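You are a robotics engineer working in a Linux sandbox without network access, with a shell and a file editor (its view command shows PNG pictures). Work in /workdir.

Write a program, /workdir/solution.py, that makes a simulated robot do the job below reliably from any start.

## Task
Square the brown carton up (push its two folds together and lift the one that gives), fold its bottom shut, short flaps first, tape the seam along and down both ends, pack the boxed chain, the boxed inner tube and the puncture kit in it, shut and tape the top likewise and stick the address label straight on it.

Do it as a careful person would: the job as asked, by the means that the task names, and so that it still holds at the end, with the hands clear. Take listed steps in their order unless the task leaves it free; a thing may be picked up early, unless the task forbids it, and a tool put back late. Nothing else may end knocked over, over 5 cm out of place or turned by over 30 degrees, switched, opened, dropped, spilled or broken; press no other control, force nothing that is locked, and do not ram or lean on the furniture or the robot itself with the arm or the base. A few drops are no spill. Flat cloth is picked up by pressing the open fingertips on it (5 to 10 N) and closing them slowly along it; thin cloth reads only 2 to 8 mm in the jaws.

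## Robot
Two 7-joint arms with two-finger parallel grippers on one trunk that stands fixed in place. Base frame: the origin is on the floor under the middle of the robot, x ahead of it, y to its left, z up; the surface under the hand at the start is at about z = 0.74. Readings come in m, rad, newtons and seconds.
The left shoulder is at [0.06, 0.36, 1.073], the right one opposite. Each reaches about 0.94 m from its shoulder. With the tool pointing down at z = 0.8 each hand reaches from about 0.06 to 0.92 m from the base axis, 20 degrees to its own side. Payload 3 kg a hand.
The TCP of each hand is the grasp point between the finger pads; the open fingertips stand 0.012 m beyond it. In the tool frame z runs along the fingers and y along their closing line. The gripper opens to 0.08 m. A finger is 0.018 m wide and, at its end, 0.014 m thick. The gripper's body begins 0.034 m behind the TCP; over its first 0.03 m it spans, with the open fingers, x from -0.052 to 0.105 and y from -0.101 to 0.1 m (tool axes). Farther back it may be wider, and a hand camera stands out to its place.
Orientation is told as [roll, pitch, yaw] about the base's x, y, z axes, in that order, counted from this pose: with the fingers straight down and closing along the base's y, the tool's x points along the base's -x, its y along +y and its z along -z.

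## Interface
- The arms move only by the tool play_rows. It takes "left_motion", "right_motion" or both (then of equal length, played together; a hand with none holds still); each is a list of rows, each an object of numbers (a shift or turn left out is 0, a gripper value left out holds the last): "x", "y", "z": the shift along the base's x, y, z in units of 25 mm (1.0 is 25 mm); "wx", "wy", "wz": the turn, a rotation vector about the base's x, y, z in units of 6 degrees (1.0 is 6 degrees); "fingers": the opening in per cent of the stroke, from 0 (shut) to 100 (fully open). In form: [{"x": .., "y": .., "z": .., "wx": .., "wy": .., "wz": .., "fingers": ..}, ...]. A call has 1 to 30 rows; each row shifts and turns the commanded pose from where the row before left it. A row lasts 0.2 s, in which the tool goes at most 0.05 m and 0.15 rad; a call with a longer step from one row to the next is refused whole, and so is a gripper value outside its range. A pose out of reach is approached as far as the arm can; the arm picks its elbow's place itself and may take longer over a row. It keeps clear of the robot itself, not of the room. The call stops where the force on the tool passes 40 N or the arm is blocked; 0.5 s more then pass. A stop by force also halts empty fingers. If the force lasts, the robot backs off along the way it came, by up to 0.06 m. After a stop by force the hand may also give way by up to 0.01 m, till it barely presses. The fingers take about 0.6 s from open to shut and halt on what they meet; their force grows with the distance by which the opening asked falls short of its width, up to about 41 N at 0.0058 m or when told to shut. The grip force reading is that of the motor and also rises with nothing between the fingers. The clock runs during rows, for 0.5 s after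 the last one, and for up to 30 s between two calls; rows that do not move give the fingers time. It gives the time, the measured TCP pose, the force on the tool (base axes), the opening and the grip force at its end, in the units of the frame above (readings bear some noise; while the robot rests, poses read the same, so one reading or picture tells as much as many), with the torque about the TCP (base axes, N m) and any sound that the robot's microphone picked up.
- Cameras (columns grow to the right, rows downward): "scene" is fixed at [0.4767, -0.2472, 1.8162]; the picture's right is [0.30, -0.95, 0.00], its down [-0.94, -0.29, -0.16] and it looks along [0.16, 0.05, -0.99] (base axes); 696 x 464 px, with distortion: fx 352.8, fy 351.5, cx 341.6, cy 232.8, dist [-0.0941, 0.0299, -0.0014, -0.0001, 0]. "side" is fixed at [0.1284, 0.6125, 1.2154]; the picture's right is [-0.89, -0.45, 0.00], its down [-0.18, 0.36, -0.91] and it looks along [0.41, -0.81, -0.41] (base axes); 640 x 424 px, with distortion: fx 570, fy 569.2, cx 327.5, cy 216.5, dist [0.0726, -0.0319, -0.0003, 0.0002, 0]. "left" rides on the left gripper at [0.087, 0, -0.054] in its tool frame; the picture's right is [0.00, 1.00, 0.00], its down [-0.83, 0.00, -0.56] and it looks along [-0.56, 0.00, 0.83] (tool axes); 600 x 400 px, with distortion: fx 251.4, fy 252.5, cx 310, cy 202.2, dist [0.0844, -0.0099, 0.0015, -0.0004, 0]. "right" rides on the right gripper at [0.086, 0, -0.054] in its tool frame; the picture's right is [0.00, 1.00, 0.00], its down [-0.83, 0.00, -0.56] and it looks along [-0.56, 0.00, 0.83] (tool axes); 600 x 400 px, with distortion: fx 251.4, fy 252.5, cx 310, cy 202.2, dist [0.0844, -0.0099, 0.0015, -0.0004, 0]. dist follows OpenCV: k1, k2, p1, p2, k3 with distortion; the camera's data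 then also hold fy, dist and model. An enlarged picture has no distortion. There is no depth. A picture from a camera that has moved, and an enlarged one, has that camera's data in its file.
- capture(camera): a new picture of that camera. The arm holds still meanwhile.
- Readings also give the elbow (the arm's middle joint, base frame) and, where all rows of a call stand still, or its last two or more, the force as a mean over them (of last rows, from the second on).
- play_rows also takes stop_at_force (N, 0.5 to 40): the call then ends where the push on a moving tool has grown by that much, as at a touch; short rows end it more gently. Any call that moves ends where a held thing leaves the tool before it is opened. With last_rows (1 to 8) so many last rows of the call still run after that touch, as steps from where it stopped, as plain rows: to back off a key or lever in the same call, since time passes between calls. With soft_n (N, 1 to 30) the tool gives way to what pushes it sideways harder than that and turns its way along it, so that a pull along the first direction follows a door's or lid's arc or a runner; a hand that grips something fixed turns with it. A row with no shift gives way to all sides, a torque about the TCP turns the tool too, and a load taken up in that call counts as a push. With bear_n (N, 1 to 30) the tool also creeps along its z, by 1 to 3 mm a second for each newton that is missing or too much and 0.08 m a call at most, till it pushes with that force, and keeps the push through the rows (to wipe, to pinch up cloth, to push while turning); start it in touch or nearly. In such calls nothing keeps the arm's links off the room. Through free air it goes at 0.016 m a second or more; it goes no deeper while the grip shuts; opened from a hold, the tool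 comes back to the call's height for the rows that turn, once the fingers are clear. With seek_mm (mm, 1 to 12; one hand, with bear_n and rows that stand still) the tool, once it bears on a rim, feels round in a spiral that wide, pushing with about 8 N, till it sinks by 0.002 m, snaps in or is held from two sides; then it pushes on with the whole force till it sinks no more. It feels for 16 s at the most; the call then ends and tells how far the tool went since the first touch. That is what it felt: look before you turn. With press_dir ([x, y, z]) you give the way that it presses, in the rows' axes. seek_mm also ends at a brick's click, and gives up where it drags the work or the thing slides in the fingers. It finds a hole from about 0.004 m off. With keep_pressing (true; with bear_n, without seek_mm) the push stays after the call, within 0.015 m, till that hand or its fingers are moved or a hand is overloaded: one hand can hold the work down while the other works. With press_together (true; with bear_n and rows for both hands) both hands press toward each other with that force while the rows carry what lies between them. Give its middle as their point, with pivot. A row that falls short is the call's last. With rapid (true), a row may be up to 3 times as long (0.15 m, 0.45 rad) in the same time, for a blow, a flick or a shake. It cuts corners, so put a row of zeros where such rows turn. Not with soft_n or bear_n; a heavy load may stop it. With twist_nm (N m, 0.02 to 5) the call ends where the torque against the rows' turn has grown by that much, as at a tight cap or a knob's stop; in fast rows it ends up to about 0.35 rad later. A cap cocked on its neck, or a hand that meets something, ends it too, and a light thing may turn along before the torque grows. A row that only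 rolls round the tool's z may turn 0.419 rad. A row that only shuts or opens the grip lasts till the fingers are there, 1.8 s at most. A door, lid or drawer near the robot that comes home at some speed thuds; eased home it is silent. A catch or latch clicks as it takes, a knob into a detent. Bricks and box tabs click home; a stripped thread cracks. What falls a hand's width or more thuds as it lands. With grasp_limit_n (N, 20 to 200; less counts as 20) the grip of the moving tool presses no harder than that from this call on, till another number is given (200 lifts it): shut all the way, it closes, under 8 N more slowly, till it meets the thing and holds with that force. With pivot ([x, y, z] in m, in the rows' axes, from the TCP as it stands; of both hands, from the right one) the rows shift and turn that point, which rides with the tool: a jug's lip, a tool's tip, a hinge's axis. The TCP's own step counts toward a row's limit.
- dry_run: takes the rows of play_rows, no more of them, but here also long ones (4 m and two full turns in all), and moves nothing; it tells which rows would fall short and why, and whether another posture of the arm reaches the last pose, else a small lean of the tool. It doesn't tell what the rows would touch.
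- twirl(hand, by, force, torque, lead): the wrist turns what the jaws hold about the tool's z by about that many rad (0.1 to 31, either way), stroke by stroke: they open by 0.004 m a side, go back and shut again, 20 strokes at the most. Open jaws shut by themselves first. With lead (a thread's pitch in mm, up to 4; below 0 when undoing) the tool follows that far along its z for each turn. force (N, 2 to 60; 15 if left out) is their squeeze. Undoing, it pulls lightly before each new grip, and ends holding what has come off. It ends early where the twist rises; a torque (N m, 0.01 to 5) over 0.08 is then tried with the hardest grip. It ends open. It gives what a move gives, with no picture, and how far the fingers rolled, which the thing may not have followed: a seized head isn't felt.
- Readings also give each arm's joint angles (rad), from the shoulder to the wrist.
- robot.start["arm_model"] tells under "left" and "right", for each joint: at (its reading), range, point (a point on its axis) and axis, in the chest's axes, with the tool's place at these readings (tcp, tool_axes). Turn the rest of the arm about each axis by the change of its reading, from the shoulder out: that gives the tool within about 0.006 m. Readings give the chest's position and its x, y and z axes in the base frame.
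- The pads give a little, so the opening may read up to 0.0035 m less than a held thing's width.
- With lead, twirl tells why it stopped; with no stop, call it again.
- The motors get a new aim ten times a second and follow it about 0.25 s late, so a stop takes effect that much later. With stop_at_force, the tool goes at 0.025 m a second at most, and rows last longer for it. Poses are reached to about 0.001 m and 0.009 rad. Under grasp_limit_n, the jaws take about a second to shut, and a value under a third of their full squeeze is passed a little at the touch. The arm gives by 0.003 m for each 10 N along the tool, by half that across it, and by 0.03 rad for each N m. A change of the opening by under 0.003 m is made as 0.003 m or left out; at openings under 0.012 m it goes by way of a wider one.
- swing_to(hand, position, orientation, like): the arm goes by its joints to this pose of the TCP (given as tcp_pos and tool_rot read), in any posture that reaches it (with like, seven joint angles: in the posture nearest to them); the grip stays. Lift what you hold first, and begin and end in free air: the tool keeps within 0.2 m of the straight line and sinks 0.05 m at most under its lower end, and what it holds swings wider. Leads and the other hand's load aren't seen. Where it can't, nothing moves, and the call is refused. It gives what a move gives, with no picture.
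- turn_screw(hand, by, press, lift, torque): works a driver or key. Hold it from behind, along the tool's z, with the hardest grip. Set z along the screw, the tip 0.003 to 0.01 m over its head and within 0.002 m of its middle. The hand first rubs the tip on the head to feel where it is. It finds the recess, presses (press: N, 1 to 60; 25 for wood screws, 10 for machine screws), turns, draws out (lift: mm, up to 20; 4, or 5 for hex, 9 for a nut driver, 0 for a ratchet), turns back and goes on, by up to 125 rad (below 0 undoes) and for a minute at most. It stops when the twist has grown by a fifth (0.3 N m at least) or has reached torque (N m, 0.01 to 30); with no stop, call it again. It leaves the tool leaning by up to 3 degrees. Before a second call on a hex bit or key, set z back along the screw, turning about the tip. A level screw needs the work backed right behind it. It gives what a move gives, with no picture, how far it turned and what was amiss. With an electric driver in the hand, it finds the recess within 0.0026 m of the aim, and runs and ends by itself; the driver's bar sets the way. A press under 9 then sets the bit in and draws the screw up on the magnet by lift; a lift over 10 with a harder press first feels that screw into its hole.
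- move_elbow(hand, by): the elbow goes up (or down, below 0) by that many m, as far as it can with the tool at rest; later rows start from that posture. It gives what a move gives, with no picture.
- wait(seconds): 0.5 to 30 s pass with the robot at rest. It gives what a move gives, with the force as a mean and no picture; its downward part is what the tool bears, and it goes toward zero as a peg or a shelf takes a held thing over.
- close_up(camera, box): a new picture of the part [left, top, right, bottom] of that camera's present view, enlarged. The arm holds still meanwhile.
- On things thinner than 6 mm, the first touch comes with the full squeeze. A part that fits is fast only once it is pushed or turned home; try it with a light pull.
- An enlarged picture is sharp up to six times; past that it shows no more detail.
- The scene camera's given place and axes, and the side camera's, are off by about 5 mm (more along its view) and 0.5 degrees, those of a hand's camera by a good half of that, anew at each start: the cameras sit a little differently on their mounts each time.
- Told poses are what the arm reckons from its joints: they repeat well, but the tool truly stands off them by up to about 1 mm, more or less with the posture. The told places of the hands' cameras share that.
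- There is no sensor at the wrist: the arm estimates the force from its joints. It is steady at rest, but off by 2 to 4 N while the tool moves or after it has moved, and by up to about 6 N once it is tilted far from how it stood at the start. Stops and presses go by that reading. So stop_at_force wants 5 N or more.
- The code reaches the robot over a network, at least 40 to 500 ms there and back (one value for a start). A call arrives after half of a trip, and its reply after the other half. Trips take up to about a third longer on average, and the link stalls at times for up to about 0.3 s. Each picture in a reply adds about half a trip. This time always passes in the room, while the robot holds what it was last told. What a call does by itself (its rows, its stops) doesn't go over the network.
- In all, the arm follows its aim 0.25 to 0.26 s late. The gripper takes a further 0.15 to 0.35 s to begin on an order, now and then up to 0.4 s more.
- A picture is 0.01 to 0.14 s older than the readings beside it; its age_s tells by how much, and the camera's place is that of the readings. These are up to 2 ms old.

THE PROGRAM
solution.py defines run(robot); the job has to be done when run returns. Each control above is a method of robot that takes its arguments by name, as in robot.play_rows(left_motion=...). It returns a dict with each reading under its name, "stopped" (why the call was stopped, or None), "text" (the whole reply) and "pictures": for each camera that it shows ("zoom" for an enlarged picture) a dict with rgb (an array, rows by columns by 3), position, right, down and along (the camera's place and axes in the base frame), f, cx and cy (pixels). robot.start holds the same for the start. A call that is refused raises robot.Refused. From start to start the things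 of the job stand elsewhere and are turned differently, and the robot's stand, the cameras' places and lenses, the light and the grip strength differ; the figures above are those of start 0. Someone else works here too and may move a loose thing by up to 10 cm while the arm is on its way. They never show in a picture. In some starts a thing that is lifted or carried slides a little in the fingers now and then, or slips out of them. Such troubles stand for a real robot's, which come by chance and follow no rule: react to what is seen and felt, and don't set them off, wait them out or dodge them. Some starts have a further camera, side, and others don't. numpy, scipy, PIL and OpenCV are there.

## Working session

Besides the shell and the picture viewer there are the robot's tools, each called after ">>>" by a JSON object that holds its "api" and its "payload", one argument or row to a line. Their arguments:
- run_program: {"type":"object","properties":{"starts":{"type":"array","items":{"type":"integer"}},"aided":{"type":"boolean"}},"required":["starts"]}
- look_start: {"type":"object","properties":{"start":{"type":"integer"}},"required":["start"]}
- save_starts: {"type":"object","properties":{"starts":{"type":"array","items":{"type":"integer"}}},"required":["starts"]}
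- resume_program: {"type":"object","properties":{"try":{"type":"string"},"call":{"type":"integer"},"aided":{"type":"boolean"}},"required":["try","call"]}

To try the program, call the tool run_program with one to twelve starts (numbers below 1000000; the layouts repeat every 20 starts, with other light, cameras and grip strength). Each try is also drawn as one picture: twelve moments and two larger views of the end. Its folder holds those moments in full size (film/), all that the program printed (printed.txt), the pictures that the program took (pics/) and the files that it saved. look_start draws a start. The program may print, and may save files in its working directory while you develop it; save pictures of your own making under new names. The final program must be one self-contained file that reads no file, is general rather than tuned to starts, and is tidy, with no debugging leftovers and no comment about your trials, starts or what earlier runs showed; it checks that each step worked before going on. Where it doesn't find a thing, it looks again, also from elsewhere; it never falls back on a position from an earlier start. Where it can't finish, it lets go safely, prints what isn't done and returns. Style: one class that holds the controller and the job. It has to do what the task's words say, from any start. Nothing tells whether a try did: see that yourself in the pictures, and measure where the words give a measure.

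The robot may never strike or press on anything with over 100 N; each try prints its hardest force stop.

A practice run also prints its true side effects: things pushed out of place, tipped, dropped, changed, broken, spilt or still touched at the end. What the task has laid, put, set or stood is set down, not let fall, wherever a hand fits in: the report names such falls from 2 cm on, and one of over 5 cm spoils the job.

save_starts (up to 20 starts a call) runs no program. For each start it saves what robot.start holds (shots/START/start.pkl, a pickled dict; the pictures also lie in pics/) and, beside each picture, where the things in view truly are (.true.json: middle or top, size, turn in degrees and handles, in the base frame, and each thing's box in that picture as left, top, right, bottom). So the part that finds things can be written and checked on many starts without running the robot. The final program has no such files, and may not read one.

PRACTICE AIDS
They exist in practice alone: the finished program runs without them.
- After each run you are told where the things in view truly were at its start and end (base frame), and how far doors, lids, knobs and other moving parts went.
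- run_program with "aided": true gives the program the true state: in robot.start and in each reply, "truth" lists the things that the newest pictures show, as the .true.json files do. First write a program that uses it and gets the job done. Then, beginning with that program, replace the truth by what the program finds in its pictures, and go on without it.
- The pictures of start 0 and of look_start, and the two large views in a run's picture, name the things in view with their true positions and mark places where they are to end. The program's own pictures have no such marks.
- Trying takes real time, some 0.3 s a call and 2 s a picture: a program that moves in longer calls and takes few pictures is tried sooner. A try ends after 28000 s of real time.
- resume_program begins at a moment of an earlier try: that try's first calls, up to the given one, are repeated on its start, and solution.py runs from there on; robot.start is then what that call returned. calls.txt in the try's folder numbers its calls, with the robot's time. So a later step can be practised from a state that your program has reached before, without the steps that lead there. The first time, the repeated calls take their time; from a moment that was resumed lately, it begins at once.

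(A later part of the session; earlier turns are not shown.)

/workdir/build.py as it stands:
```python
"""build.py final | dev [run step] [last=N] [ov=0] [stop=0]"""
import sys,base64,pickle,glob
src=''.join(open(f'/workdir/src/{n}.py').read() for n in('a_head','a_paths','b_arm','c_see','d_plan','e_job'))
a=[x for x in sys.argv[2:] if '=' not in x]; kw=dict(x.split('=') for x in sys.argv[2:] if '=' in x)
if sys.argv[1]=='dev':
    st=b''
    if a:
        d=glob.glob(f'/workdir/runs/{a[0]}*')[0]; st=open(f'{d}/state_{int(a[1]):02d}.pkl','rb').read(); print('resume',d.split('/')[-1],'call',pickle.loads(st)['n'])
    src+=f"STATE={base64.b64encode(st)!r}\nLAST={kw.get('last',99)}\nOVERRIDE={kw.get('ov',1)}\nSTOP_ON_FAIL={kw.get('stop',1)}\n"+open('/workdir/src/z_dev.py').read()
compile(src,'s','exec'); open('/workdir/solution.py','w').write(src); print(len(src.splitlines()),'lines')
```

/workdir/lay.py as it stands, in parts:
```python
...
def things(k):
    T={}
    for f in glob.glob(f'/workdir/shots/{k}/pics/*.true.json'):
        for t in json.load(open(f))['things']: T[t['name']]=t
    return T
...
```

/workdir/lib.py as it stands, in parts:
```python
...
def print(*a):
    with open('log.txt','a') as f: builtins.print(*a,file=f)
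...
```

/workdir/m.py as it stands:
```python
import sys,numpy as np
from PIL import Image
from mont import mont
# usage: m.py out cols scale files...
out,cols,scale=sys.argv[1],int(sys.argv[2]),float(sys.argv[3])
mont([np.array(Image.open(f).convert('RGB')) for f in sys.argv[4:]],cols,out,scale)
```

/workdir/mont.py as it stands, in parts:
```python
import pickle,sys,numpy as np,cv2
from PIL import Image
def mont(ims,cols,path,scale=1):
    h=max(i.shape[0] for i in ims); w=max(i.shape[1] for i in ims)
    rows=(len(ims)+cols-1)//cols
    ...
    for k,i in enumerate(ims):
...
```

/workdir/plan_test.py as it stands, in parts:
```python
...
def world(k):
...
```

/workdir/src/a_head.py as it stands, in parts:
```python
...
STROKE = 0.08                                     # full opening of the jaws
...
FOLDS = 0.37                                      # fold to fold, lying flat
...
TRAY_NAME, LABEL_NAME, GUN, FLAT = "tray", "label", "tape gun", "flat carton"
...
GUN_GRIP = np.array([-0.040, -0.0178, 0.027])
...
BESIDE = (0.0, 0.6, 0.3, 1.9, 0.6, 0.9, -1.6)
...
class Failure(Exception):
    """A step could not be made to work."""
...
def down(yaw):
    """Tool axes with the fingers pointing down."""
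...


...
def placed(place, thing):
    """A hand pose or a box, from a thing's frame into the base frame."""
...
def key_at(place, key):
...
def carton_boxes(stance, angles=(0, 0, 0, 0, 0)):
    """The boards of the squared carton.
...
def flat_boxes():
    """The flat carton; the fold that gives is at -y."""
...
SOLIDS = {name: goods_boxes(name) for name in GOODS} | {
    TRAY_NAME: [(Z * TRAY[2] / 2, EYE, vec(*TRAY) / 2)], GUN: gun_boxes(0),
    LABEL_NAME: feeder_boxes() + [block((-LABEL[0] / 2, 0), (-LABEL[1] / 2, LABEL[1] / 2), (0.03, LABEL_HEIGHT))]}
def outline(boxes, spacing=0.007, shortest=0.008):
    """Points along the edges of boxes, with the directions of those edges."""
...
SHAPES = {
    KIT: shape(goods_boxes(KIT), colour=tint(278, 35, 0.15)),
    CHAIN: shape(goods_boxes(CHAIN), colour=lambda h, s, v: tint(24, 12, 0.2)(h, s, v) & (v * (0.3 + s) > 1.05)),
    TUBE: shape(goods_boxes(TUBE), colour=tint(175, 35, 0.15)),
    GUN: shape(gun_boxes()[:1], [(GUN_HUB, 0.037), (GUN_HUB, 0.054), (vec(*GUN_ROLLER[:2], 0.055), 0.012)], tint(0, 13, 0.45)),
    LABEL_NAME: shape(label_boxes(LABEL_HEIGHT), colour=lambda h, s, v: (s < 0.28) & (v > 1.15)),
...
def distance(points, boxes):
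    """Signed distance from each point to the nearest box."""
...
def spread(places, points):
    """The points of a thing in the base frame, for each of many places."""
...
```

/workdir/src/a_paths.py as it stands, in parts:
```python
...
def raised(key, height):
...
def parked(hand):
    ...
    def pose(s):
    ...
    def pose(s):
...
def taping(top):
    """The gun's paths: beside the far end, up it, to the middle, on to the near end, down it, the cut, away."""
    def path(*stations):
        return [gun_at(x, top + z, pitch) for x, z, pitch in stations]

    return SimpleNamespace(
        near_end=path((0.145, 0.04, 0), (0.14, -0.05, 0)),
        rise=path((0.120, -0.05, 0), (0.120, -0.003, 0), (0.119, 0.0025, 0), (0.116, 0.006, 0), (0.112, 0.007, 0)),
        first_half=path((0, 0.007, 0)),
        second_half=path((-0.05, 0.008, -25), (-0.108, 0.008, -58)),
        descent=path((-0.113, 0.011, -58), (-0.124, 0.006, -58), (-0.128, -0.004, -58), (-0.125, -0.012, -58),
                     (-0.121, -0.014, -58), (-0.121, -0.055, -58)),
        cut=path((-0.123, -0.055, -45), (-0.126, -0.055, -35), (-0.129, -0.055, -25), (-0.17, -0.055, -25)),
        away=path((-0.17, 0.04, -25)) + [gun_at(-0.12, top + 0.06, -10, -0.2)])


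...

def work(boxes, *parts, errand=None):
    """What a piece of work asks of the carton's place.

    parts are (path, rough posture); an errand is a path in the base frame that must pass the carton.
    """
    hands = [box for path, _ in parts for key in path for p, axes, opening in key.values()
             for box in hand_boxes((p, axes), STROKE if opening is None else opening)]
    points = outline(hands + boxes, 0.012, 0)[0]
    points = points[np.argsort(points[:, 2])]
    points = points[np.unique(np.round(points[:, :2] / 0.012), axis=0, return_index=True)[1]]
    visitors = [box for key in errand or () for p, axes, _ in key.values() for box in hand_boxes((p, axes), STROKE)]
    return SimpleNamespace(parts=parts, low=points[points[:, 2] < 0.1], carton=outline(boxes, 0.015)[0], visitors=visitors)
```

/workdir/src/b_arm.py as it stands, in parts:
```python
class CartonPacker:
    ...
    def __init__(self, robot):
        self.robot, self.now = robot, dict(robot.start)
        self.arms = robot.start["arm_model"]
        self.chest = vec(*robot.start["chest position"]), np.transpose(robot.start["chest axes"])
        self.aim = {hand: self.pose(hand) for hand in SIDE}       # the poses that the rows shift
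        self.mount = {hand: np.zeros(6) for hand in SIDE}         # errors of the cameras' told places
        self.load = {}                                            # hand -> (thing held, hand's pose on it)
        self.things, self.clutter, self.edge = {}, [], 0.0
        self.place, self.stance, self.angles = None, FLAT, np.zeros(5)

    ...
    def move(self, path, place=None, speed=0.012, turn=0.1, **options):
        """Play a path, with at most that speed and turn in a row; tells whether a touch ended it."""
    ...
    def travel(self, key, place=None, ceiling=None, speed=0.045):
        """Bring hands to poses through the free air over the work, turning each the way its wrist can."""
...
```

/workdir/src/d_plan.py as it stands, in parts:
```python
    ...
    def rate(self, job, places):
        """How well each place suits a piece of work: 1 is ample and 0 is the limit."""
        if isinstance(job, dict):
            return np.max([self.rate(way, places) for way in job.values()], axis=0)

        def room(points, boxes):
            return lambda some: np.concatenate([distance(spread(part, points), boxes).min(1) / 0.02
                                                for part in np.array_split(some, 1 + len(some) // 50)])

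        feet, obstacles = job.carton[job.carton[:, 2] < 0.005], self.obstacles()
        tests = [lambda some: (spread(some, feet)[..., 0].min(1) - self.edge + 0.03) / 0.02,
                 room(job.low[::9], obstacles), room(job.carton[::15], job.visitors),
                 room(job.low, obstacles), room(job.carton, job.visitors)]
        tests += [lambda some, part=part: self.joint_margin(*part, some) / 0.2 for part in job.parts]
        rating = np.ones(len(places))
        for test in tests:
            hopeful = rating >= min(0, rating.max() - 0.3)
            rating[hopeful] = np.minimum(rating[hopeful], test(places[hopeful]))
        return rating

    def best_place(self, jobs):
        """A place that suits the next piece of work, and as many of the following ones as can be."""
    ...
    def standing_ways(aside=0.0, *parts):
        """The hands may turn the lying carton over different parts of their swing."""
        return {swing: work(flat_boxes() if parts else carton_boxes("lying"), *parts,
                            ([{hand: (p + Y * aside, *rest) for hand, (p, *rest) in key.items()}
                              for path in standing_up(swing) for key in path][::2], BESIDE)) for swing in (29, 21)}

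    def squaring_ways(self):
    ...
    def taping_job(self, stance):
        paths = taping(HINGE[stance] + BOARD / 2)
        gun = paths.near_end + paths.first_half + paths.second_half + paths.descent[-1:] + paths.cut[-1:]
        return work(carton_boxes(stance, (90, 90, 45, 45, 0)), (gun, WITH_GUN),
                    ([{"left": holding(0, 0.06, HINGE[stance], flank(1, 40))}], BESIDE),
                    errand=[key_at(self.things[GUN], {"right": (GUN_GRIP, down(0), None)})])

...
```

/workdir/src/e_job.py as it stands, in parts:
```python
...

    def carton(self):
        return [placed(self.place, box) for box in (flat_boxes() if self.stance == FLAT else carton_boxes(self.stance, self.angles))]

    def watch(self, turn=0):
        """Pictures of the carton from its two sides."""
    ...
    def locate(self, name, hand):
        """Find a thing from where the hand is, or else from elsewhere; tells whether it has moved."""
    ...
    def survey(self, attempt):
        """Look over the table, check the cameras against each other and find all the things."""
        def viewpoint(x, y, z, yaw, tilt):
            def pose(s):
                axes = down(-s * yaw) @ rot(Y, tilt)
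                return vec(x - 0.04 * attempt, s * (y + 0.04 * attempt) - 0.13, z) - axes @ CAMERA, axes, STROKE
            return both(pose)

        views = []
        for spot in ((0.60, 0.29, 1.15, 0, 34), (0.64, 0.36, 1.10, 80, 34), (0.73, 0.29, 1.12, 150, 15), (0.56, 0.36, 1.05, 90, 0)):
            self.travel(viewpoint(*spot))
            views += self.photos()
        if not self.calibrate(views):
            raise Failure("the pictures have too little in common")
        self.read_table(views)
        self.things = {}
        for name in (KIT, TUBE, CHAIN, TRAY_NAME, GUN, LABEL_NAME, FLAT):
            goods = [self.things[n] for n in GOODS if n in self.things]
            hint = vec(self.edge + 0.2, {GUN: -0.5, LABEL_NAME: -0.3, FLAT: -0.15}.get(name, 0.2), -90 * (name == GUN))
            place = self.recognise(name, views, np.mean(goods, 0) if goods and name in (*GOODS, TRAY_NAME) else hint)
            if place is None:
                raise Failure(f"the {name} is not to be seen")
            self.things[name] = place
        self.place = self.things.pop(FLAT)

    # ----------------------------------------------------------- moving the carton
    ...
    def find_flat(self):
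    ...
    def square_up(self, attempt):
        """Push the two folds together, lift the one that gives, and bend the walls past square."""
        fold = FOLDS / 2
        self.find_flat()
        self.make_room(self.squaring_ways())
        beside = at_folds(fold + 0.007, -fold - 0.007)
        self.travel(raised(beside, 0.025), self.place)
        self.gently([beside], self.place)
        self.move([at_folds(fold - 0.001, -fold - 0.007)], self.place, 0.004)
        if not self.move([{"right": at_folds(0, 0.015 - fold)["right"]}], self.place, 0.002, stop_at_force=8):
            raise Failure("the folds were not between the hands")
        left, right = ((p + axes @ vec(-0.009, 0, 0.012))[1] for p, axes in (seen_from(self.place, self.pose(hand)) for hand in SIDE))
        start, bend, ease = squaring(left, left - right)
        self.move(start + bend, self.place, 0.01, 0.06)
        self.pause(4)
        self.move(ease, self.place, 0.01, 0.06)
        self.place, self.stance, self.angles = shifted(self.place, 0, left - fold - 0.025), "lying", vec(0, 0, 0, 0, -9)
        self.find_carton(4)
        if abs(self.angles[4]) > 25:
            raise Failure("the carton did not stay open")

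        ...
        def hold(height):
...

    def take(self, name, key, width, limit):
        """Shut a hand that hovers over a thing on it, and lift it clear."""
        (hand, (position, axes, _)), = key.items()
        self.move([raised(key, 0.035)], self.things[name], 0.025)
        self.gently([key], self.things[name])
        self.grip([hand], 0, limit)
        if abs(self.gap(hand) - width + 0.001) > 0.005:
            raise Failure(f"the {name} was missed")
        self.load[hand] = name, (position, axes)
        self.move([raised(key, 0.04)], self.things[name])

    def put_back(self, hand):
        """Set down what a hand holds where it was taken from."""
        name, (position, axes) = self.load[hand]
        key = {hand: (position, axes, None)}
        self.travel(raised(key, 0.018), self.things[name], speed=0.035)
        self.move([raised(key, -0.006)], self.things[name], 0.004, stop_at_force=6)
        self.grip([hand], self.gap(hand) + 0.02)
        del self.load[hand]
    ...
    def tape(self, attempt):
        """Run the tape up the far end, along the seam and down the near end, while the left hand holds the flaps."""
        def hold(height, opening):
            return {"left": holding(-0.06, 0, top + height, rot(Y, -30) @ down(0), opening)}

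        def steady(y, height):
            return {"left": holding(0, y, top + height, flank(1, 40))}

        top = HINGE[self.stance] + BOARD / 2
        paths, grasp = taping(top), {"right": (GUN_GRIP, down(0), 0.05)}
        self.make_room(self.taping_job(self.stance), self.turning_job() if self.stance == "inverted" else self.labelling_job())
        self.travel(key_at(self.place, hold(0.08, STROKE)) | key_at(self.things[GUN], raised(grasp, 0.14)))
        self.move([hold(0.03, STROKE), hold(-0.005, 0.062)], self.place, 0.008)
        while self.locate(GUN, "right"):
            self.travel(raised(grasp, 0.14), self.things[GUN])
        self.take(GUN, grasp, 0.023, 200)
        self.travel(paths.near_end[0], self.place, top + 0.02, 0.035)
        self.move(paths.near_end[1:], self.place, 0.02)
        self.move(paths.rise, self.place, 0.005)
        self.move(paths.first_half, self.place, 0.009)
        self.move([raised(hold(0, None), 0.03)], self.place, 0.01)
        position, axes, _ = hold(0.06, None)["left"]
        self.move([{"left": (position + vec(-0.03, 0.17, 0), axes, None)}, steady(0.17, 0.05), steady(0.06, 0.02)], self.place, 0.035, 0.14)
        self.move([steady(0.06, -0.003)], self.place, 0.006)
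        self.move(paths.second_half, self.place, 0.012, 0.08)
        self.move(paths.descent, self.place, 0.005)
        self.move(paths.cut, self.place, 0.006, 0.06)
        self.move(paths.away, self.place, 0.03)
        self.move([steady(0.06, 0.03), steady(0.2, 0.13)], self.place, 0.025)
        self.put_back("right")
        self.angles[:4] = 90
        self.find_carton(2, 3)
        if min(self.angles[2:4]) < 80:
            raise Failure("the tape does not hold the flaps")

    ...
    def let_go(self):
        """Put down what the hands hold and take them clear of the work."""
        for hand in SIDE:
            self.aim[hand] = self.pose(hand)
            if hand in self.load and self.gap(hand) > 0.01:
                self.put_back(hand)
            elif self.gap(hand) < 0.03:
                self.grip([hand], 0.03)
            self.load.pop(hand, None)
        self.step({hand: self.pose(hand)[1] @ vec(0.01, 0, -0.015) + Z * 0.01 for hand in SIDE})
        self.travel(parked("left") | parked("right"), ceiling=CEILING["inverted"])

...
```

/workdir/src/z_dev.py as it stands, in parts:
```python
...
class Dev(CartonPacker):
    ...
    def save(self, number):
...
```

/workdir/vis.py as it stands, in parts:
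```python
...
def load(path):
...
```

```bash
cd /workdir && cat runs/047_start14/log.txt; cat runs/047_start0/log.txt; sed -n '13,$p' runs/047_start0/trace.txt | cut -c1-330;  python3 m.py /tmp/a.png 2 1 runs/047_start0/film/11*.png $(ls runs/047_start0/pics/*.png | tail -3)
```

```text
[0] find the things call 0 t0 real 0
[1] square the carton up call 12 t15 real 32
   rec[15] flat carton (0.573,-0.172,2.9) q0.27 err [-0.9  1.4 -1.1]
   plan (0.573,-0.172,2.9) -> (0.560,-0.162,-4.0) [np.float64(0.33)] 2s
   rec[22] flat carton (0.561,-0.165,-2.2) q0.30 err [-2.2  0.5 -0.2]
   plan (0.561,-0.165,-2.2) -> (0.560,-0.162,-4.0) [np.float64(0.33)] 3s
   rec[29] flat carton (0.562,-0.165,-4.7) q0.29 err [-0.3 -0.9 -0.7]
   room 0.36 21
   stop call 33: stopped in row 9 (right hand): the force on the tool changed by as much as was asked; the commanded pose now lies on the row's lin
   see[40] lying r0.018 (0.562,-0.186,-4.9) [ 0  0  0  0 -9] q0.31 dguess [1 1 0] | err [-0.  -0.6  0.1] true [nan nan nan nan -9.] 2s
[2] stand it on its top call 40 t100 real 101
   see[49] inverted r0.018 (0.559,-0.192,-94.3) [ 0  0  0  0 -1] q0.29 dguess [-3 -6  1] | err [-1.3 -0.2  0.7] true [ 0. -0.  0.  0.  0.] 3s
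[3] fold the short bottom flaps call 49 t123 real 121
   see[56] inverted r0.018 (0.561,-0.193,-93.2) [88 91  0  0 -1] q0.28 dguess [ 2 -1  1] | err [-0.2  0.1  1.8] true [90. 92.  0.  0.  0.] 3s
[4] fold the long bottom flaps call 56 t153 real 143
   plan (0.561,-0.193,-93.2) -> (0.590,-0.050,-9.0) [np.float64(0.82), np.float64(0.74)] 5s
   see[66] inverted r0.018 (0.591,-0.051,-9.2) [88 91  0  0 -1] q0.26 dguess [ 1 -1  0] | err [ 0.3 -0.3 -0.2] true [92. 89. -0.  0. -3.] 1s
   room 0.83 
   see[74] inverted r0.018 (0.590,-0.050,-9.8) [92 92 52 50 -1] q0.32 dguess [-1  1 -1] | err [-0.5  0.   0.2] true [92. 90. 52. 52. -2.] 3s
END call 74 t208 real 194
[0] find the things call 0 t0 real 0
[1] square the carton up call 12 t14 real 32
   rec[15] flat carton (0.495,-0.256,-10.3) q0.31 err [-3.1  1.9 -0.3]
   plan (0.495,-0.256,-10.3) -> (0.530,-0.232,-4.0) [np.float64(0.01)] 3s
   rec[22] flat carton (0.524,-0.237,-6.5) q0.32 err [-0.7  1.2  0.5]
   plan (0.524,-0.237,-6.5) -> (0.530,-0.232,-4.0) [np.float64(0.01)] 3s
   room 0.00 29
   ~moved red tape gun [0.461, -0.561, 0.769] y-88.0 -> [0.479, -0.557, 0.77] y-98.0 t2 call 23
   stop call 24: stopped in row 1 (right hand): the force on the tool passed its limit at 46 N (the readings are from after the stop); the commande
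   FAIL Failure('stopped in row 1 (right hand): the force on the tool passed its limit at 46 N (the readings are from after the stop); the commanded pose is now the measured one') ['f:1512', 'square_up:1158', 'travel:601', 'move:544']
END call 25 t62 real 69
13 t37 play_rows travel find_flat l p[ 0.524 -0.097  0.905] F[-0.3, -0.3, -1.8] g0.0479 q[ 0.33  0.52  0.46  1.88 -0.16  0.71 -0.91] r p[ 0.468 -0.413  0.911] F[-0.5, -0.6, 3.1] g0.0479 q[-0.29 -0.11  0.15  2.68  0.15  0.58 -1.66] bB0 bT0 bW178 fB0 lB0 lT0 lW2 rB-0 rT-0 rW2 [('rton', [0.511, -0.184, 0.742], -100.0, 0)]
14 t0 capture find_flat square_up bB0 bT0 bW178 fB0 lB0 lT0 lW2 rB-0 rT-0 rW2 [('rton', [0.511, -0.184, 0.742], -100.0, 0)]
15 t0 capture find_flat square_up bB0 bT0 bW178 fB0 lB0 lT0 lW2 rB-0 rT-0 rW2 [('rton', [0.511, -0.184, 0.742], -100.0, 0)]
16 t45 play_rows travel drag l p[ 0.516 -0.142  0.781] F[-0.6, -1.2, -0.5] g0.0479 q[ 0.48  0.82  0.36  1.73 -0.27  0.57 -0.8 ] r p[ 0.474 -0.371  0.781] F[-1.1, -2.3, 2.6] g0.0479 q[-0.24  0.31  0.22  2.64  0.42  0.19 -1.83] bB0 bT0 bW178 fB0 lB0 lT0 lW2 rB-0 rT-0 rW2 [('rton', [0.511, -0.184, 0.742], -100.0, 0)]
17 t46 play_rows drag carry l p[ 0.516 -0.142  0.764] F[-0.5, 0.0, 0.0] g0.0479 q[ 0.49  0.86  0.35  1.71 -0.28  0.55 -0.8 ] r p[ 0.474 -0.371  0.765] F[-2.1, -0.6, 6.4] g0.0479 q[-0.25  0.37  0.24  2.63  0.42  0.15 -1.84] bB0 bT0 bW178 fB0 lB0 lT0 lW2 rB-0 rT0 rW2 [('rton', [0.511, -0.184, 0.743], -100.0, 1)]
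18 t50 play_rows bring drag l p[ 0.538 -0.12   0.762] F[-4.1, -5.2, 8.2] g0.0479 q[ 0.46  0.85  0.33  1.72 -0.26  0.53 -0.75] r p[ 0.522 -0.348  0.766] F[-4.1, -0.8, 5.6] g0.0479 q[-0.15  0.43  0.16  2.48  0.31  0.24 -1.79] bT0 bW178 fB0 fT0 lB0 lT0 lW2 rB-0 rT0 rW2 [('rton', [0.534, -0.165, 0.742], -97.0, 0)]
19 t52 play_rows travel find_flat l p[ 0.542 -0.069  0.901] F[0.9, -0.3, -0.9] g0.0479 q[ 0.29  0.51  0.44  1.91 -0.15  0.69 -0.85] r p[ 0.519 -0.391  0.91 ] F[-1.0, 0.1, 1.4] g0.0479 q[-0.17  0.02  0.09  2.52  0.12  0.6  -1.69] bB0 bT0 bW178 fB0 lB0 lT0 lW2 rB-0 rT0 rW2 [('rton', [0.534, -0.164, 0.742], -97.0, 0)]
20 t53 play_rows travel find_flat l p[ 0.541 -0.072  0.905] F[1.0, 0.2, -0.9] g0.0479 q[ 0.3   0.5   0.44  1.91 -0.15  0.7  -0.84] bB0 bT0 bW178 fB0 lB0 lT0 lW2 rB-0 rT0 rW2 [('rton', [0.534, -0.164, 0.742], -97.0, 0)]
21 t0 capture find_flat carry bB0 bT0 bW178 fB0 lB0 lT0 lW2 rB-0 rT0 rW2 [('rton', [0.534, -0.164, 0.742], -97.0, 0)]
22 t0 capture find_flat carry bB0 bT0 bW178 fB0 lB0 lT0 lW2 rB-0 rT0 rW2 [('rton', [0.534, -0.164, 0.742], -97.0, 0)]
23 t61 play_rows travel square_up l p[ 0.547 -0.035  0.78 ] F[0.2, -0.6, -1.6] g0.0479 q[ 0.3   0.71  0.36  1.94 -0.23  0.47 -0.91] r p[ 0.506 -0.439  0.796] F[2.8, 2.7, 27.2] g0.0473 q[-0.22  0.32  0.05  2.53  0.17  0.31 -1.79] bW178 fB0 lB0 lT0 lW2 rB0 rT0 rW2 [('rton', [0.534, -0.164, 0.746], -97.0, 2)]
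24 t62 play_rows travel square_up r p[ 0.506 -0.441  0.796] F[-1.4, 1.6, 7.3] g0.0479 q[-0.21  0.32  0.04  2.52  0.15  0.32 -1.78] bW178 fB0 lB0 lT0 lW2 rB0 rT0 rW2 [('rton', [0.534, -0.164, 0.745], -97.0, 2)]
25 t0 capture perform run bW178 fB0 lB0 lT0 lW2 rB0 rT0 rW2 [('rton', [0.534, -0.164, 0.745], -97.0, 2)]
```

View /tmp/a.png

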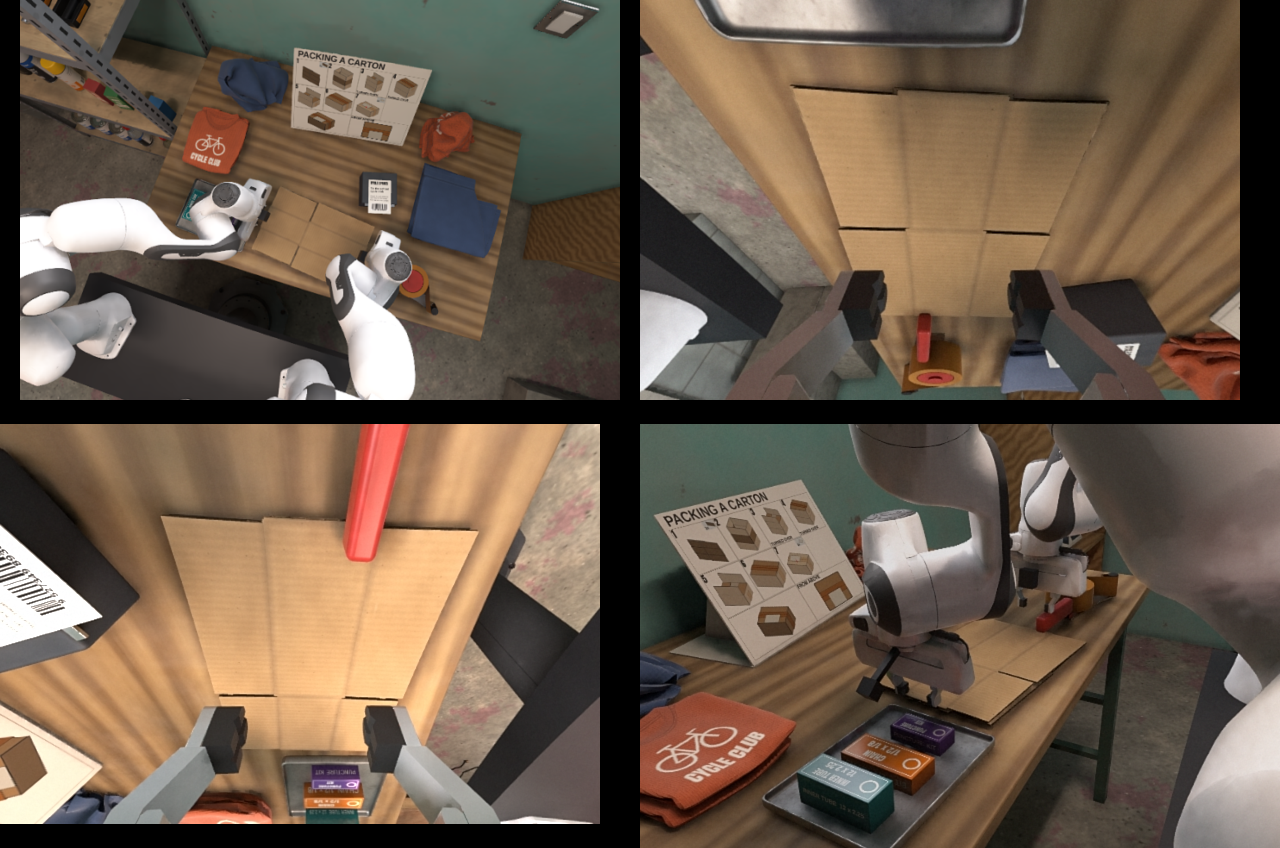

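```bash
cd /workdir && ls runs/047_start0/film runs/047_start0/pics; cat plan_test.py; python3 - <<'E'
from PIL import Image
import glob
fs=sorted(glob.glob('/workdir/runs/047_start0/film/*.png'))[5:]
W=Image.new('RGB',(1500,800))
for i,f in enumerate(fs[:6]):
    im=Image.open(f); print(f,im.size)
    W.paste(im.crop((300,200,500,360)).resize((500,400),Image.LANCZOS),(500*(i%3),400*(i//3)))
W.save('/tmp/a.png')
E
```

```text
runs/047_start0/film:
00_0s.png
01_7s.png
02_7s.png
03_14s.png
04_37s.png
05_37s.png
06_45s.png
07_45s.png
08_50s.png
09_61s.png
10_61s.png
11_62s.png

runs/047_start0/pics:
000_left.json
000_left.png
000_right.json
000_right.png
000_scene.json
000_scene.png
000_side.json
000_side.png
002_left.json
002_left.png
003_right.json
003_right.png
006_left.json
006_left.png
007_right.json
007_right.png
009_left.json
009_left.png
010_right.json
010_right.png
013_left.json
013_left.png
014_right.json
014_right.png
017_left.json
017_left.png
018_right.json
018_right.png
026_left.json
026_left.png
027_right.json
027_right.png
031_side.json
031_side.png
import pickle,glob,time,sys
exec(open('src/a_head.py').read()+open('src/a_paths.py').read()+'class P:\n'+open('src/d_plan.py').read())
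from lay import things
S=pickle.load(open('shots/14/start.pkl','rb'))
def world(k):
    T=things(k); T.update(pickle.load(open(glob.glob(f'runs/04[45]_start{k}')[0]+'/truth.pkl','rb'))[0])
    o=P(); o.arms=S['arm_model']; o.chest=(vec(0,0,1.073),EYE)
    pl=lambda n,a=0:vec(*T[n]['centre'][:2],T[n]['yaw']+a)
    o.things={n:pl(n) for n in GOODS}|{TRAY_NAME:pl('order tray',90),LABEL_NAME:pl('address label',90),GUN:pl('red tape gun')}
    o.edge=round((o.things[TRAY_NAME][0]-.15-.29)/.05)*.05+.29; sh=T.get('folded orange t-shirt')
    if sh: o.edge=round((sh['centre'][0]-.42-.29)/.05)*.05+.29
    o.clutter=[(vec(o.edge+.424,sh['centre'][1] if sh else o.things[TRAY_NAME][1]+.1,.76),EYE,vec(.125,.11,.022))]
    o.flat=shifted(pl('brown carton',90),0,-.075); return o
if __name__=='__main__':
  for k in map(int,sys.argv[1:]):
    o=world(k); t0=time.time(); f=lambda p:f'({p[0]:.2f},{p[1]:.3f},{p[2]:.0f})'
    out=f'{k} edge {o.edge:.2f} tray {f(o.things[TRAY_NAME])} flat {f(o.flat)}'
    j=o.squaring_ways(); p=o.best_place([j]); out+=f' S1 {f(p)} {o.rate(j,p[None])[0]:.2f}\n    '
    if k<10: print(out,time.time()-t0); continue
    J=[('tape',o.taping_job('inverted')),('flip',o.turning_job()),('splay',o.splaying_job())]+[(n,o.packing_ways(n)) for n in GOODS]+[('shut',o.shutting_job()),('tape',o.taping_job('upright')),('label',o.labelling_job())]
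    L=[j for n,j in J]; p=None
    for i,(n,j) in enumerate(J):
        if p is None or o.rate(L[i],p[None])[0]<.2: p=o.best_place(L[i:i+2] if i==0 else L[i:i+1] if i==1 else L[i:]); out+=f' =>{f(p)}'
        out+=f' {n[-5:]} '+(','.join(f'{h[0]}{abs(y)}:{o.rate(w,p[None])[0]:.1f}' for (h,y),w in j.items()) if isinstance(j,dict) else f'{o.rate(j,p[None])[0]:.1f}')
        if n=='flip': p=shifted(p,.03)
        if n in GOODS: del o.things[n]
    print(out,f'{time.time()-t0:.0f}s',flush=True)
/workdir/runs/047_start0/film/05_37s.png (640, 400)
/workdir/runs/047_start0/film/06_45s.png (640, 400)
/workdir/runs/047_start0/film/07_45s.png (640, 400)
/workdir/runs/047_start0/film/08_50s.png (640, 400)
/workdir/runs/047_start0/film/09_61s.png (640, 400)
/workdir/runs/047_start0/film/10_61s.png (640, 400)
```

View /tmp/a.png

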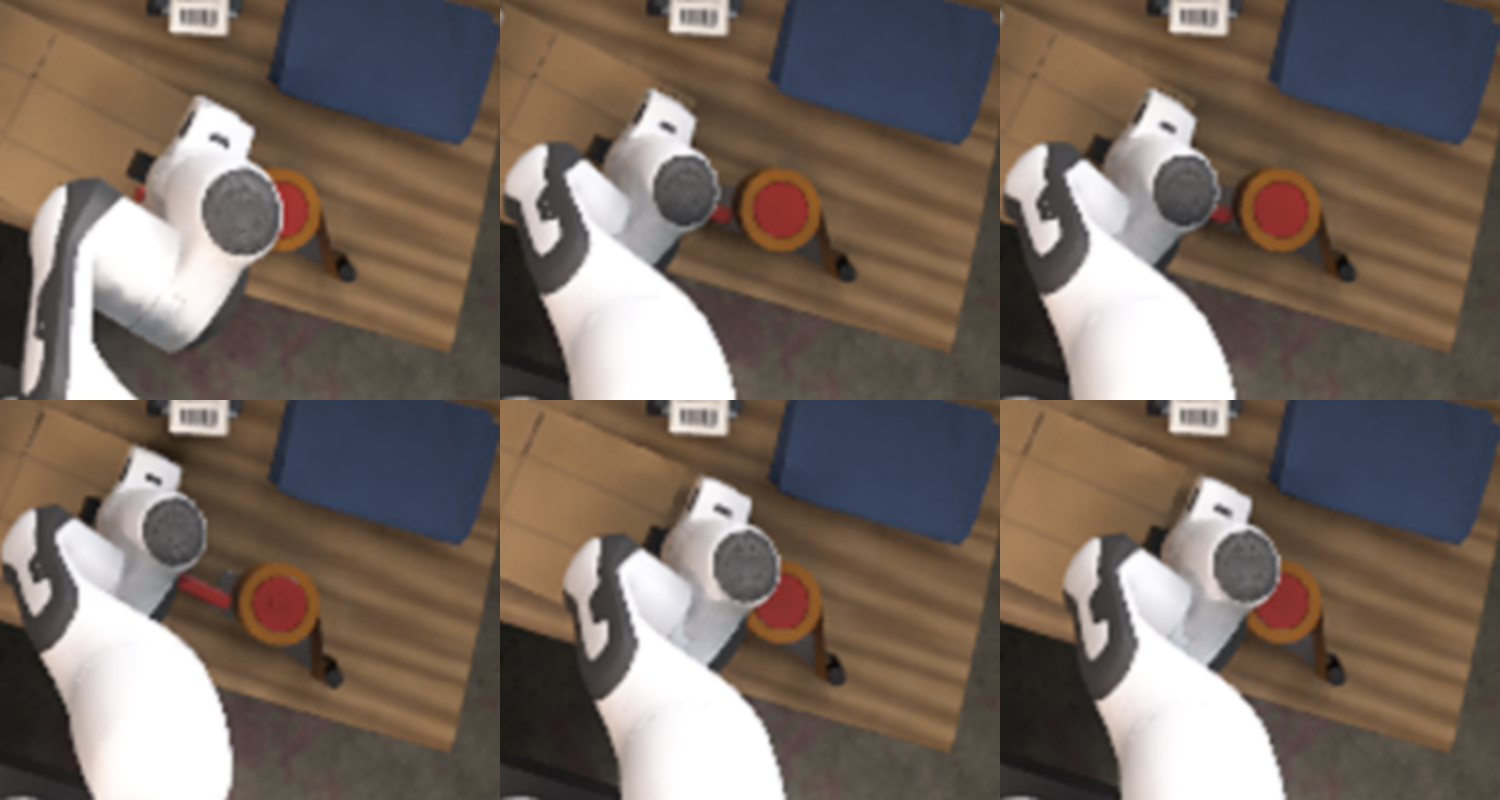

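```bash
cd /workdir && cat > pt2.py <<'E'
from plan_test import *
for k in map(int,sys.argv[1:]):
    o=world(k); f=lambda p:f'({p[0]:.2f},{p[1]:.3f},{p[2]:.0f})'
    j=o.squaring_ways(); g=o.things[GUN].copy()
    d=distance(spread(o.flat[None],outline(flat_boxes())[0]),[placed(g,b) for b in SOLIDS[GUN]]).min()
    out=f'{k} edge {o.edge:.2f} flat {f(o.flat)} gun {f(g)} d {d:.3f} now {o.rate(j,o.flat[None])[0]:.2f}'
    for sh in (0,.06):
        o.things[GUN]=g-(0,sh,0); p=o.best_place([j]); out+=f' | {f(p)} {o.rate(j,p[None])[0]:.2f}'
    print(out,flush=True)
E
(python3 pt2.py 0 1 2 3 4 5 6 7 8 9 > /tmp/p1.txt &  python3 pt2.py 10 11 12 13 14 15 16 17 18 19 > /tmp/p2.txt; wait); cat /tmp/p1.txt /tmp/p2.txt
```

```text
0 edge 0.34 flat (0.50,-0.258,-10) gun (0.46,-0.561,-88) d -0.010 now -0.46 | (0.52,-0.288,-4) 0.00 | (0.53,-0.274,-4) 0.53
1 edge 0.49 flat (0.66,-0.136,-27) gun (0.62,-0.495,-106) d 0.008 now -43.84 | (0.60,-0.120,-4) 0.20 | (0.61,-0.148,-4) 0.59
2 edge 0.39 flat (0.52,-0.151,-4) gun (0.54,-0.524,-71) d 0.048 now 0.25 | (0.53,-0.162,-4) 0.53 | (0.53,-0.190,-4) 1.00
3 edge 0.44 flat (0.61,-0.137,27) gun (0.61,-0.499,-91) d -0.006 now -34.10 | (0.59,-0.148,1) 0.36 | (0.57,-0.162,1) 0.72
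4 edge 0.39 flat (0.54,-0.194,-12) gun (0.56,-0.533,-85) d -0.000 now -0.41 | (0.54,-0.190,-4) 0.25 | (0.53,-0.218,-4) 0.53
5 edge 0.29 flat (0.43,-0.225,-18) gun (0.41,-0.563,-86) d 0.004 now -0.20 | (0.51,-0.190,-19) 0.85 | (0.47,-0.218,-9) 1.00
6 edge 0.49 flat (0.63,-0.182,-8) gun (0.65,-0.531,-86) d 0.011 now -16.68 | (0.61,-0.190,1) 0.25 | (0.60,-0.218,1) 0.53
7 edge 0.49 flat (0.70,-0.257,-6) gun (0.63,-0.591,-78) d 0.015 now -36.47 | (0.59,-0.246,1) 0.13 | (0.59,-0.274,1) 0.27
8 edge 0.39 flat (0.53,-0.080,1) gun (0.51,-0.467,-93) d 0.048 now 0.22 | (0.53,-0.092,-4) 0.53 | (0.54,-0.120,-4) 1.00
9 edge 0.29 flat (0.47,-0.139,0) gun (0.41,-0.515,-98) d 0.039 now -0.42 | (0.46,-0.162,-14) 0.53 | (0.48,-0.176,-14) 1.00
10 edge 0.44 flat (0.66,-0.131,20) gun (0.60,-0.485,-102) d -0.008 now -36.24 | (0.58,-0.120,-9) 0.34 | (0.57,-0.134,-4) 0.82
11 edge 0.39 flat (0.56,-0.109,-19) gun (0.53,-0.474,-89) d 0.028 now -8.10 | (0.54,-0.092,-4) 0.53 | (0.53,-0.120,-4) 1.00Traceback (most recent call last):
  File "/workdir/pt2.py", line 3, in <module>
    o=world(k); f=lambda p:f'({p[0]:.2f},{p[1]:.3f},{p[2]:.0f})'
  File "/workdir/plan_test.py", line 9, in world
    o.things={n:pl(n) for n in GOODS}|{TRAY_NAME:pl('order tray',90),LABEL_NAME:pl('address label',90),GUN:pl('red tape gun')}
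                                                                                                           ~~^^^^^^^^^^^^^^^^
  File "/workdir/plan_test.py", line 8, in <lambda>
    pl=lambda n,a=0:vec(*T[n]['centre'][:2],T[n]['yaw']+a)
                         ~^^^
KeyError: 'red tape gun'
```

```bash
cd /workdir && python3 - <<'E'
def sub(p,*prs):
    s=open(p).read()
    for a,b in prs:
        assert s.count(a)==1,(p,a,s.count(a))
        s=s.replace(a,b)
    open(p,'w').write(s)
open('sub.py','w').write('''def sub(p,*prs):
    p='/workdir/src/'+p+'.py'; s=open(p).read()
    for a,b in prs:
        assert s.count(a)==1,(p,a,s.count(a))
        s=s.replace(a,b)
    open(p,'w').write(s)
''')
sub('src/a_paths.py',('def work(boxes, *parts, errand=None):','def work(boxes, *parts, errand=None, overhang=0.03):'),
("carton=outline(boxes, 0.015)[0], visitors=visitors)","carton=outline(boxes, 0.015)[0],\n                           visitors=visitors, overhang=overhang)"),
("near_end=path","far_end=path"))
sub('src/d_plan.py',("self.edge + 0.03) / 0.02","self.edge + job.overhang) / 0.02"),
("[::2], BESIDE)) for swing in (29, 21)}","[::2], BESIDE), overhang=0.06)\n                for swing in (29, 21)}"),("paths.near_end","paths.far_end"))
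sub('src/e_job.py',
('''        self.place = self.things.pop(FLAT)
''','''        self.place, self.gun_home = self.things.pop(FLAT), self.things[GUN]
'''),
('''        fold = FOLDS / 2
        self.find_flat()
''','''        fold = FOLDS / 2
        if distance(spread(self.place[None], SHAPES[FLAT].points), [placed(self.things[GUN], b) for b in SOLIDS[GUN]]).min() < 0.04:
            self.take_gun(0.012)
            self.put_down("right", self.gun_home - (0, 0.06, 0))
        self.find_flat()
'''),
('''    def take(self, name, key, width, limit):''','''    def take(self, name, key, width, limit, lift=0.04):'''),
('''        self.move([raised(key, 0.04)], self.things[name])

    def put_back(self, hand):
        """Set down what a hand holds where it was taken from."""
        name, (position, axes) = self.load[hand]
        key = {hand: (position, axes, None)}
        self.travel(raised(key, 0.018), self.things[name], speed=0.035)
        self.move([raised(key, -0.006)], self.things[name], 0.004, stop_at_force=6)
''','''        self.move([raised(key, lift)], self.things[name])

    def take_gun(self, lift):
        grasp = {"right": (GUN_GRIP, down(0), 0.05)}
        for _ in range(4):
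            self.travel(raised(grasp, 0.14), self.things[GUN])
            if not self.locate(GUN, "right"):
                return self.take(GUN, grasp, 0.023, 200, lift)
        raise Failure("the tape gun does not stay in its place")

    def put_down(self, hand, place):
        """Set down what a hand holds."""
        name, (position, axes) = self.load[hand]
        key, self.things[name] = {hand: (position, axes, None)}, place
        if np.linalg.norm(self.pose(hand)[0] - placed(place, key[hand])[0]) > 0.11:
            self.travel(raised(key, 0.03), place, speed=0.035)
        self.move([raised(key, 0.012)], place)
        self.move([raised(key, -0.006)], place, 0.004, stop_at_force=6)
'''),
('''        paths, grasp = taping(top), {"right": (GUN_GRIP, down(0), 0.05)}
''','''        paths = taping(top)
'''),
('''        self.travel(key_at(self.place, hold(0.08, STROKE)) | key_at(self.things[GUN], raised(grasp, 0.14)))
''','''        self.travel(key_at(self.place, hold(0.08, STROKE)) | parked("right"))
'''),
('''        while self.locate(GUN, "right"):
            self.travel(raised(grasp, 0.14), self.things[GUN])
        self.take(GUN, grasp, 0.023, 200)
        self.travel(paths.near_end[0], self.place, top + 0.02, 0.035)
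        self.move(paths.near_end[1:], self.place, 0.02)
''','''        self.take_gun(0.04)
        self.travel(paths.far_end[0], self.place, top + 0.02, 0.035)
        self.move(paths.far_end[1:], self.place, 0.02)
'''),
('''        self.put_back("right")
''','''        self.put_down("right", self.gun_home)
'''),
('''                self.put_back(hand)
''','''                self.put_down(hand, self.things[self.load[hand][0]])
'''),
('''    def carton(self):
        return [placed(self.place, box) for box in (flat_boxes() if self.stance == FLAT else carton_boxes(self.stance, self.angles))]

''',''))
sub('src/b_arm.py',("self.things, self.clutter, self.edge = {}, [], 0.0","self.things, self.clutter, self.edge, self.gun_home = {}, [], 0.0, None"))
E
python3 build.py dev
```

```text
1535 lines
```

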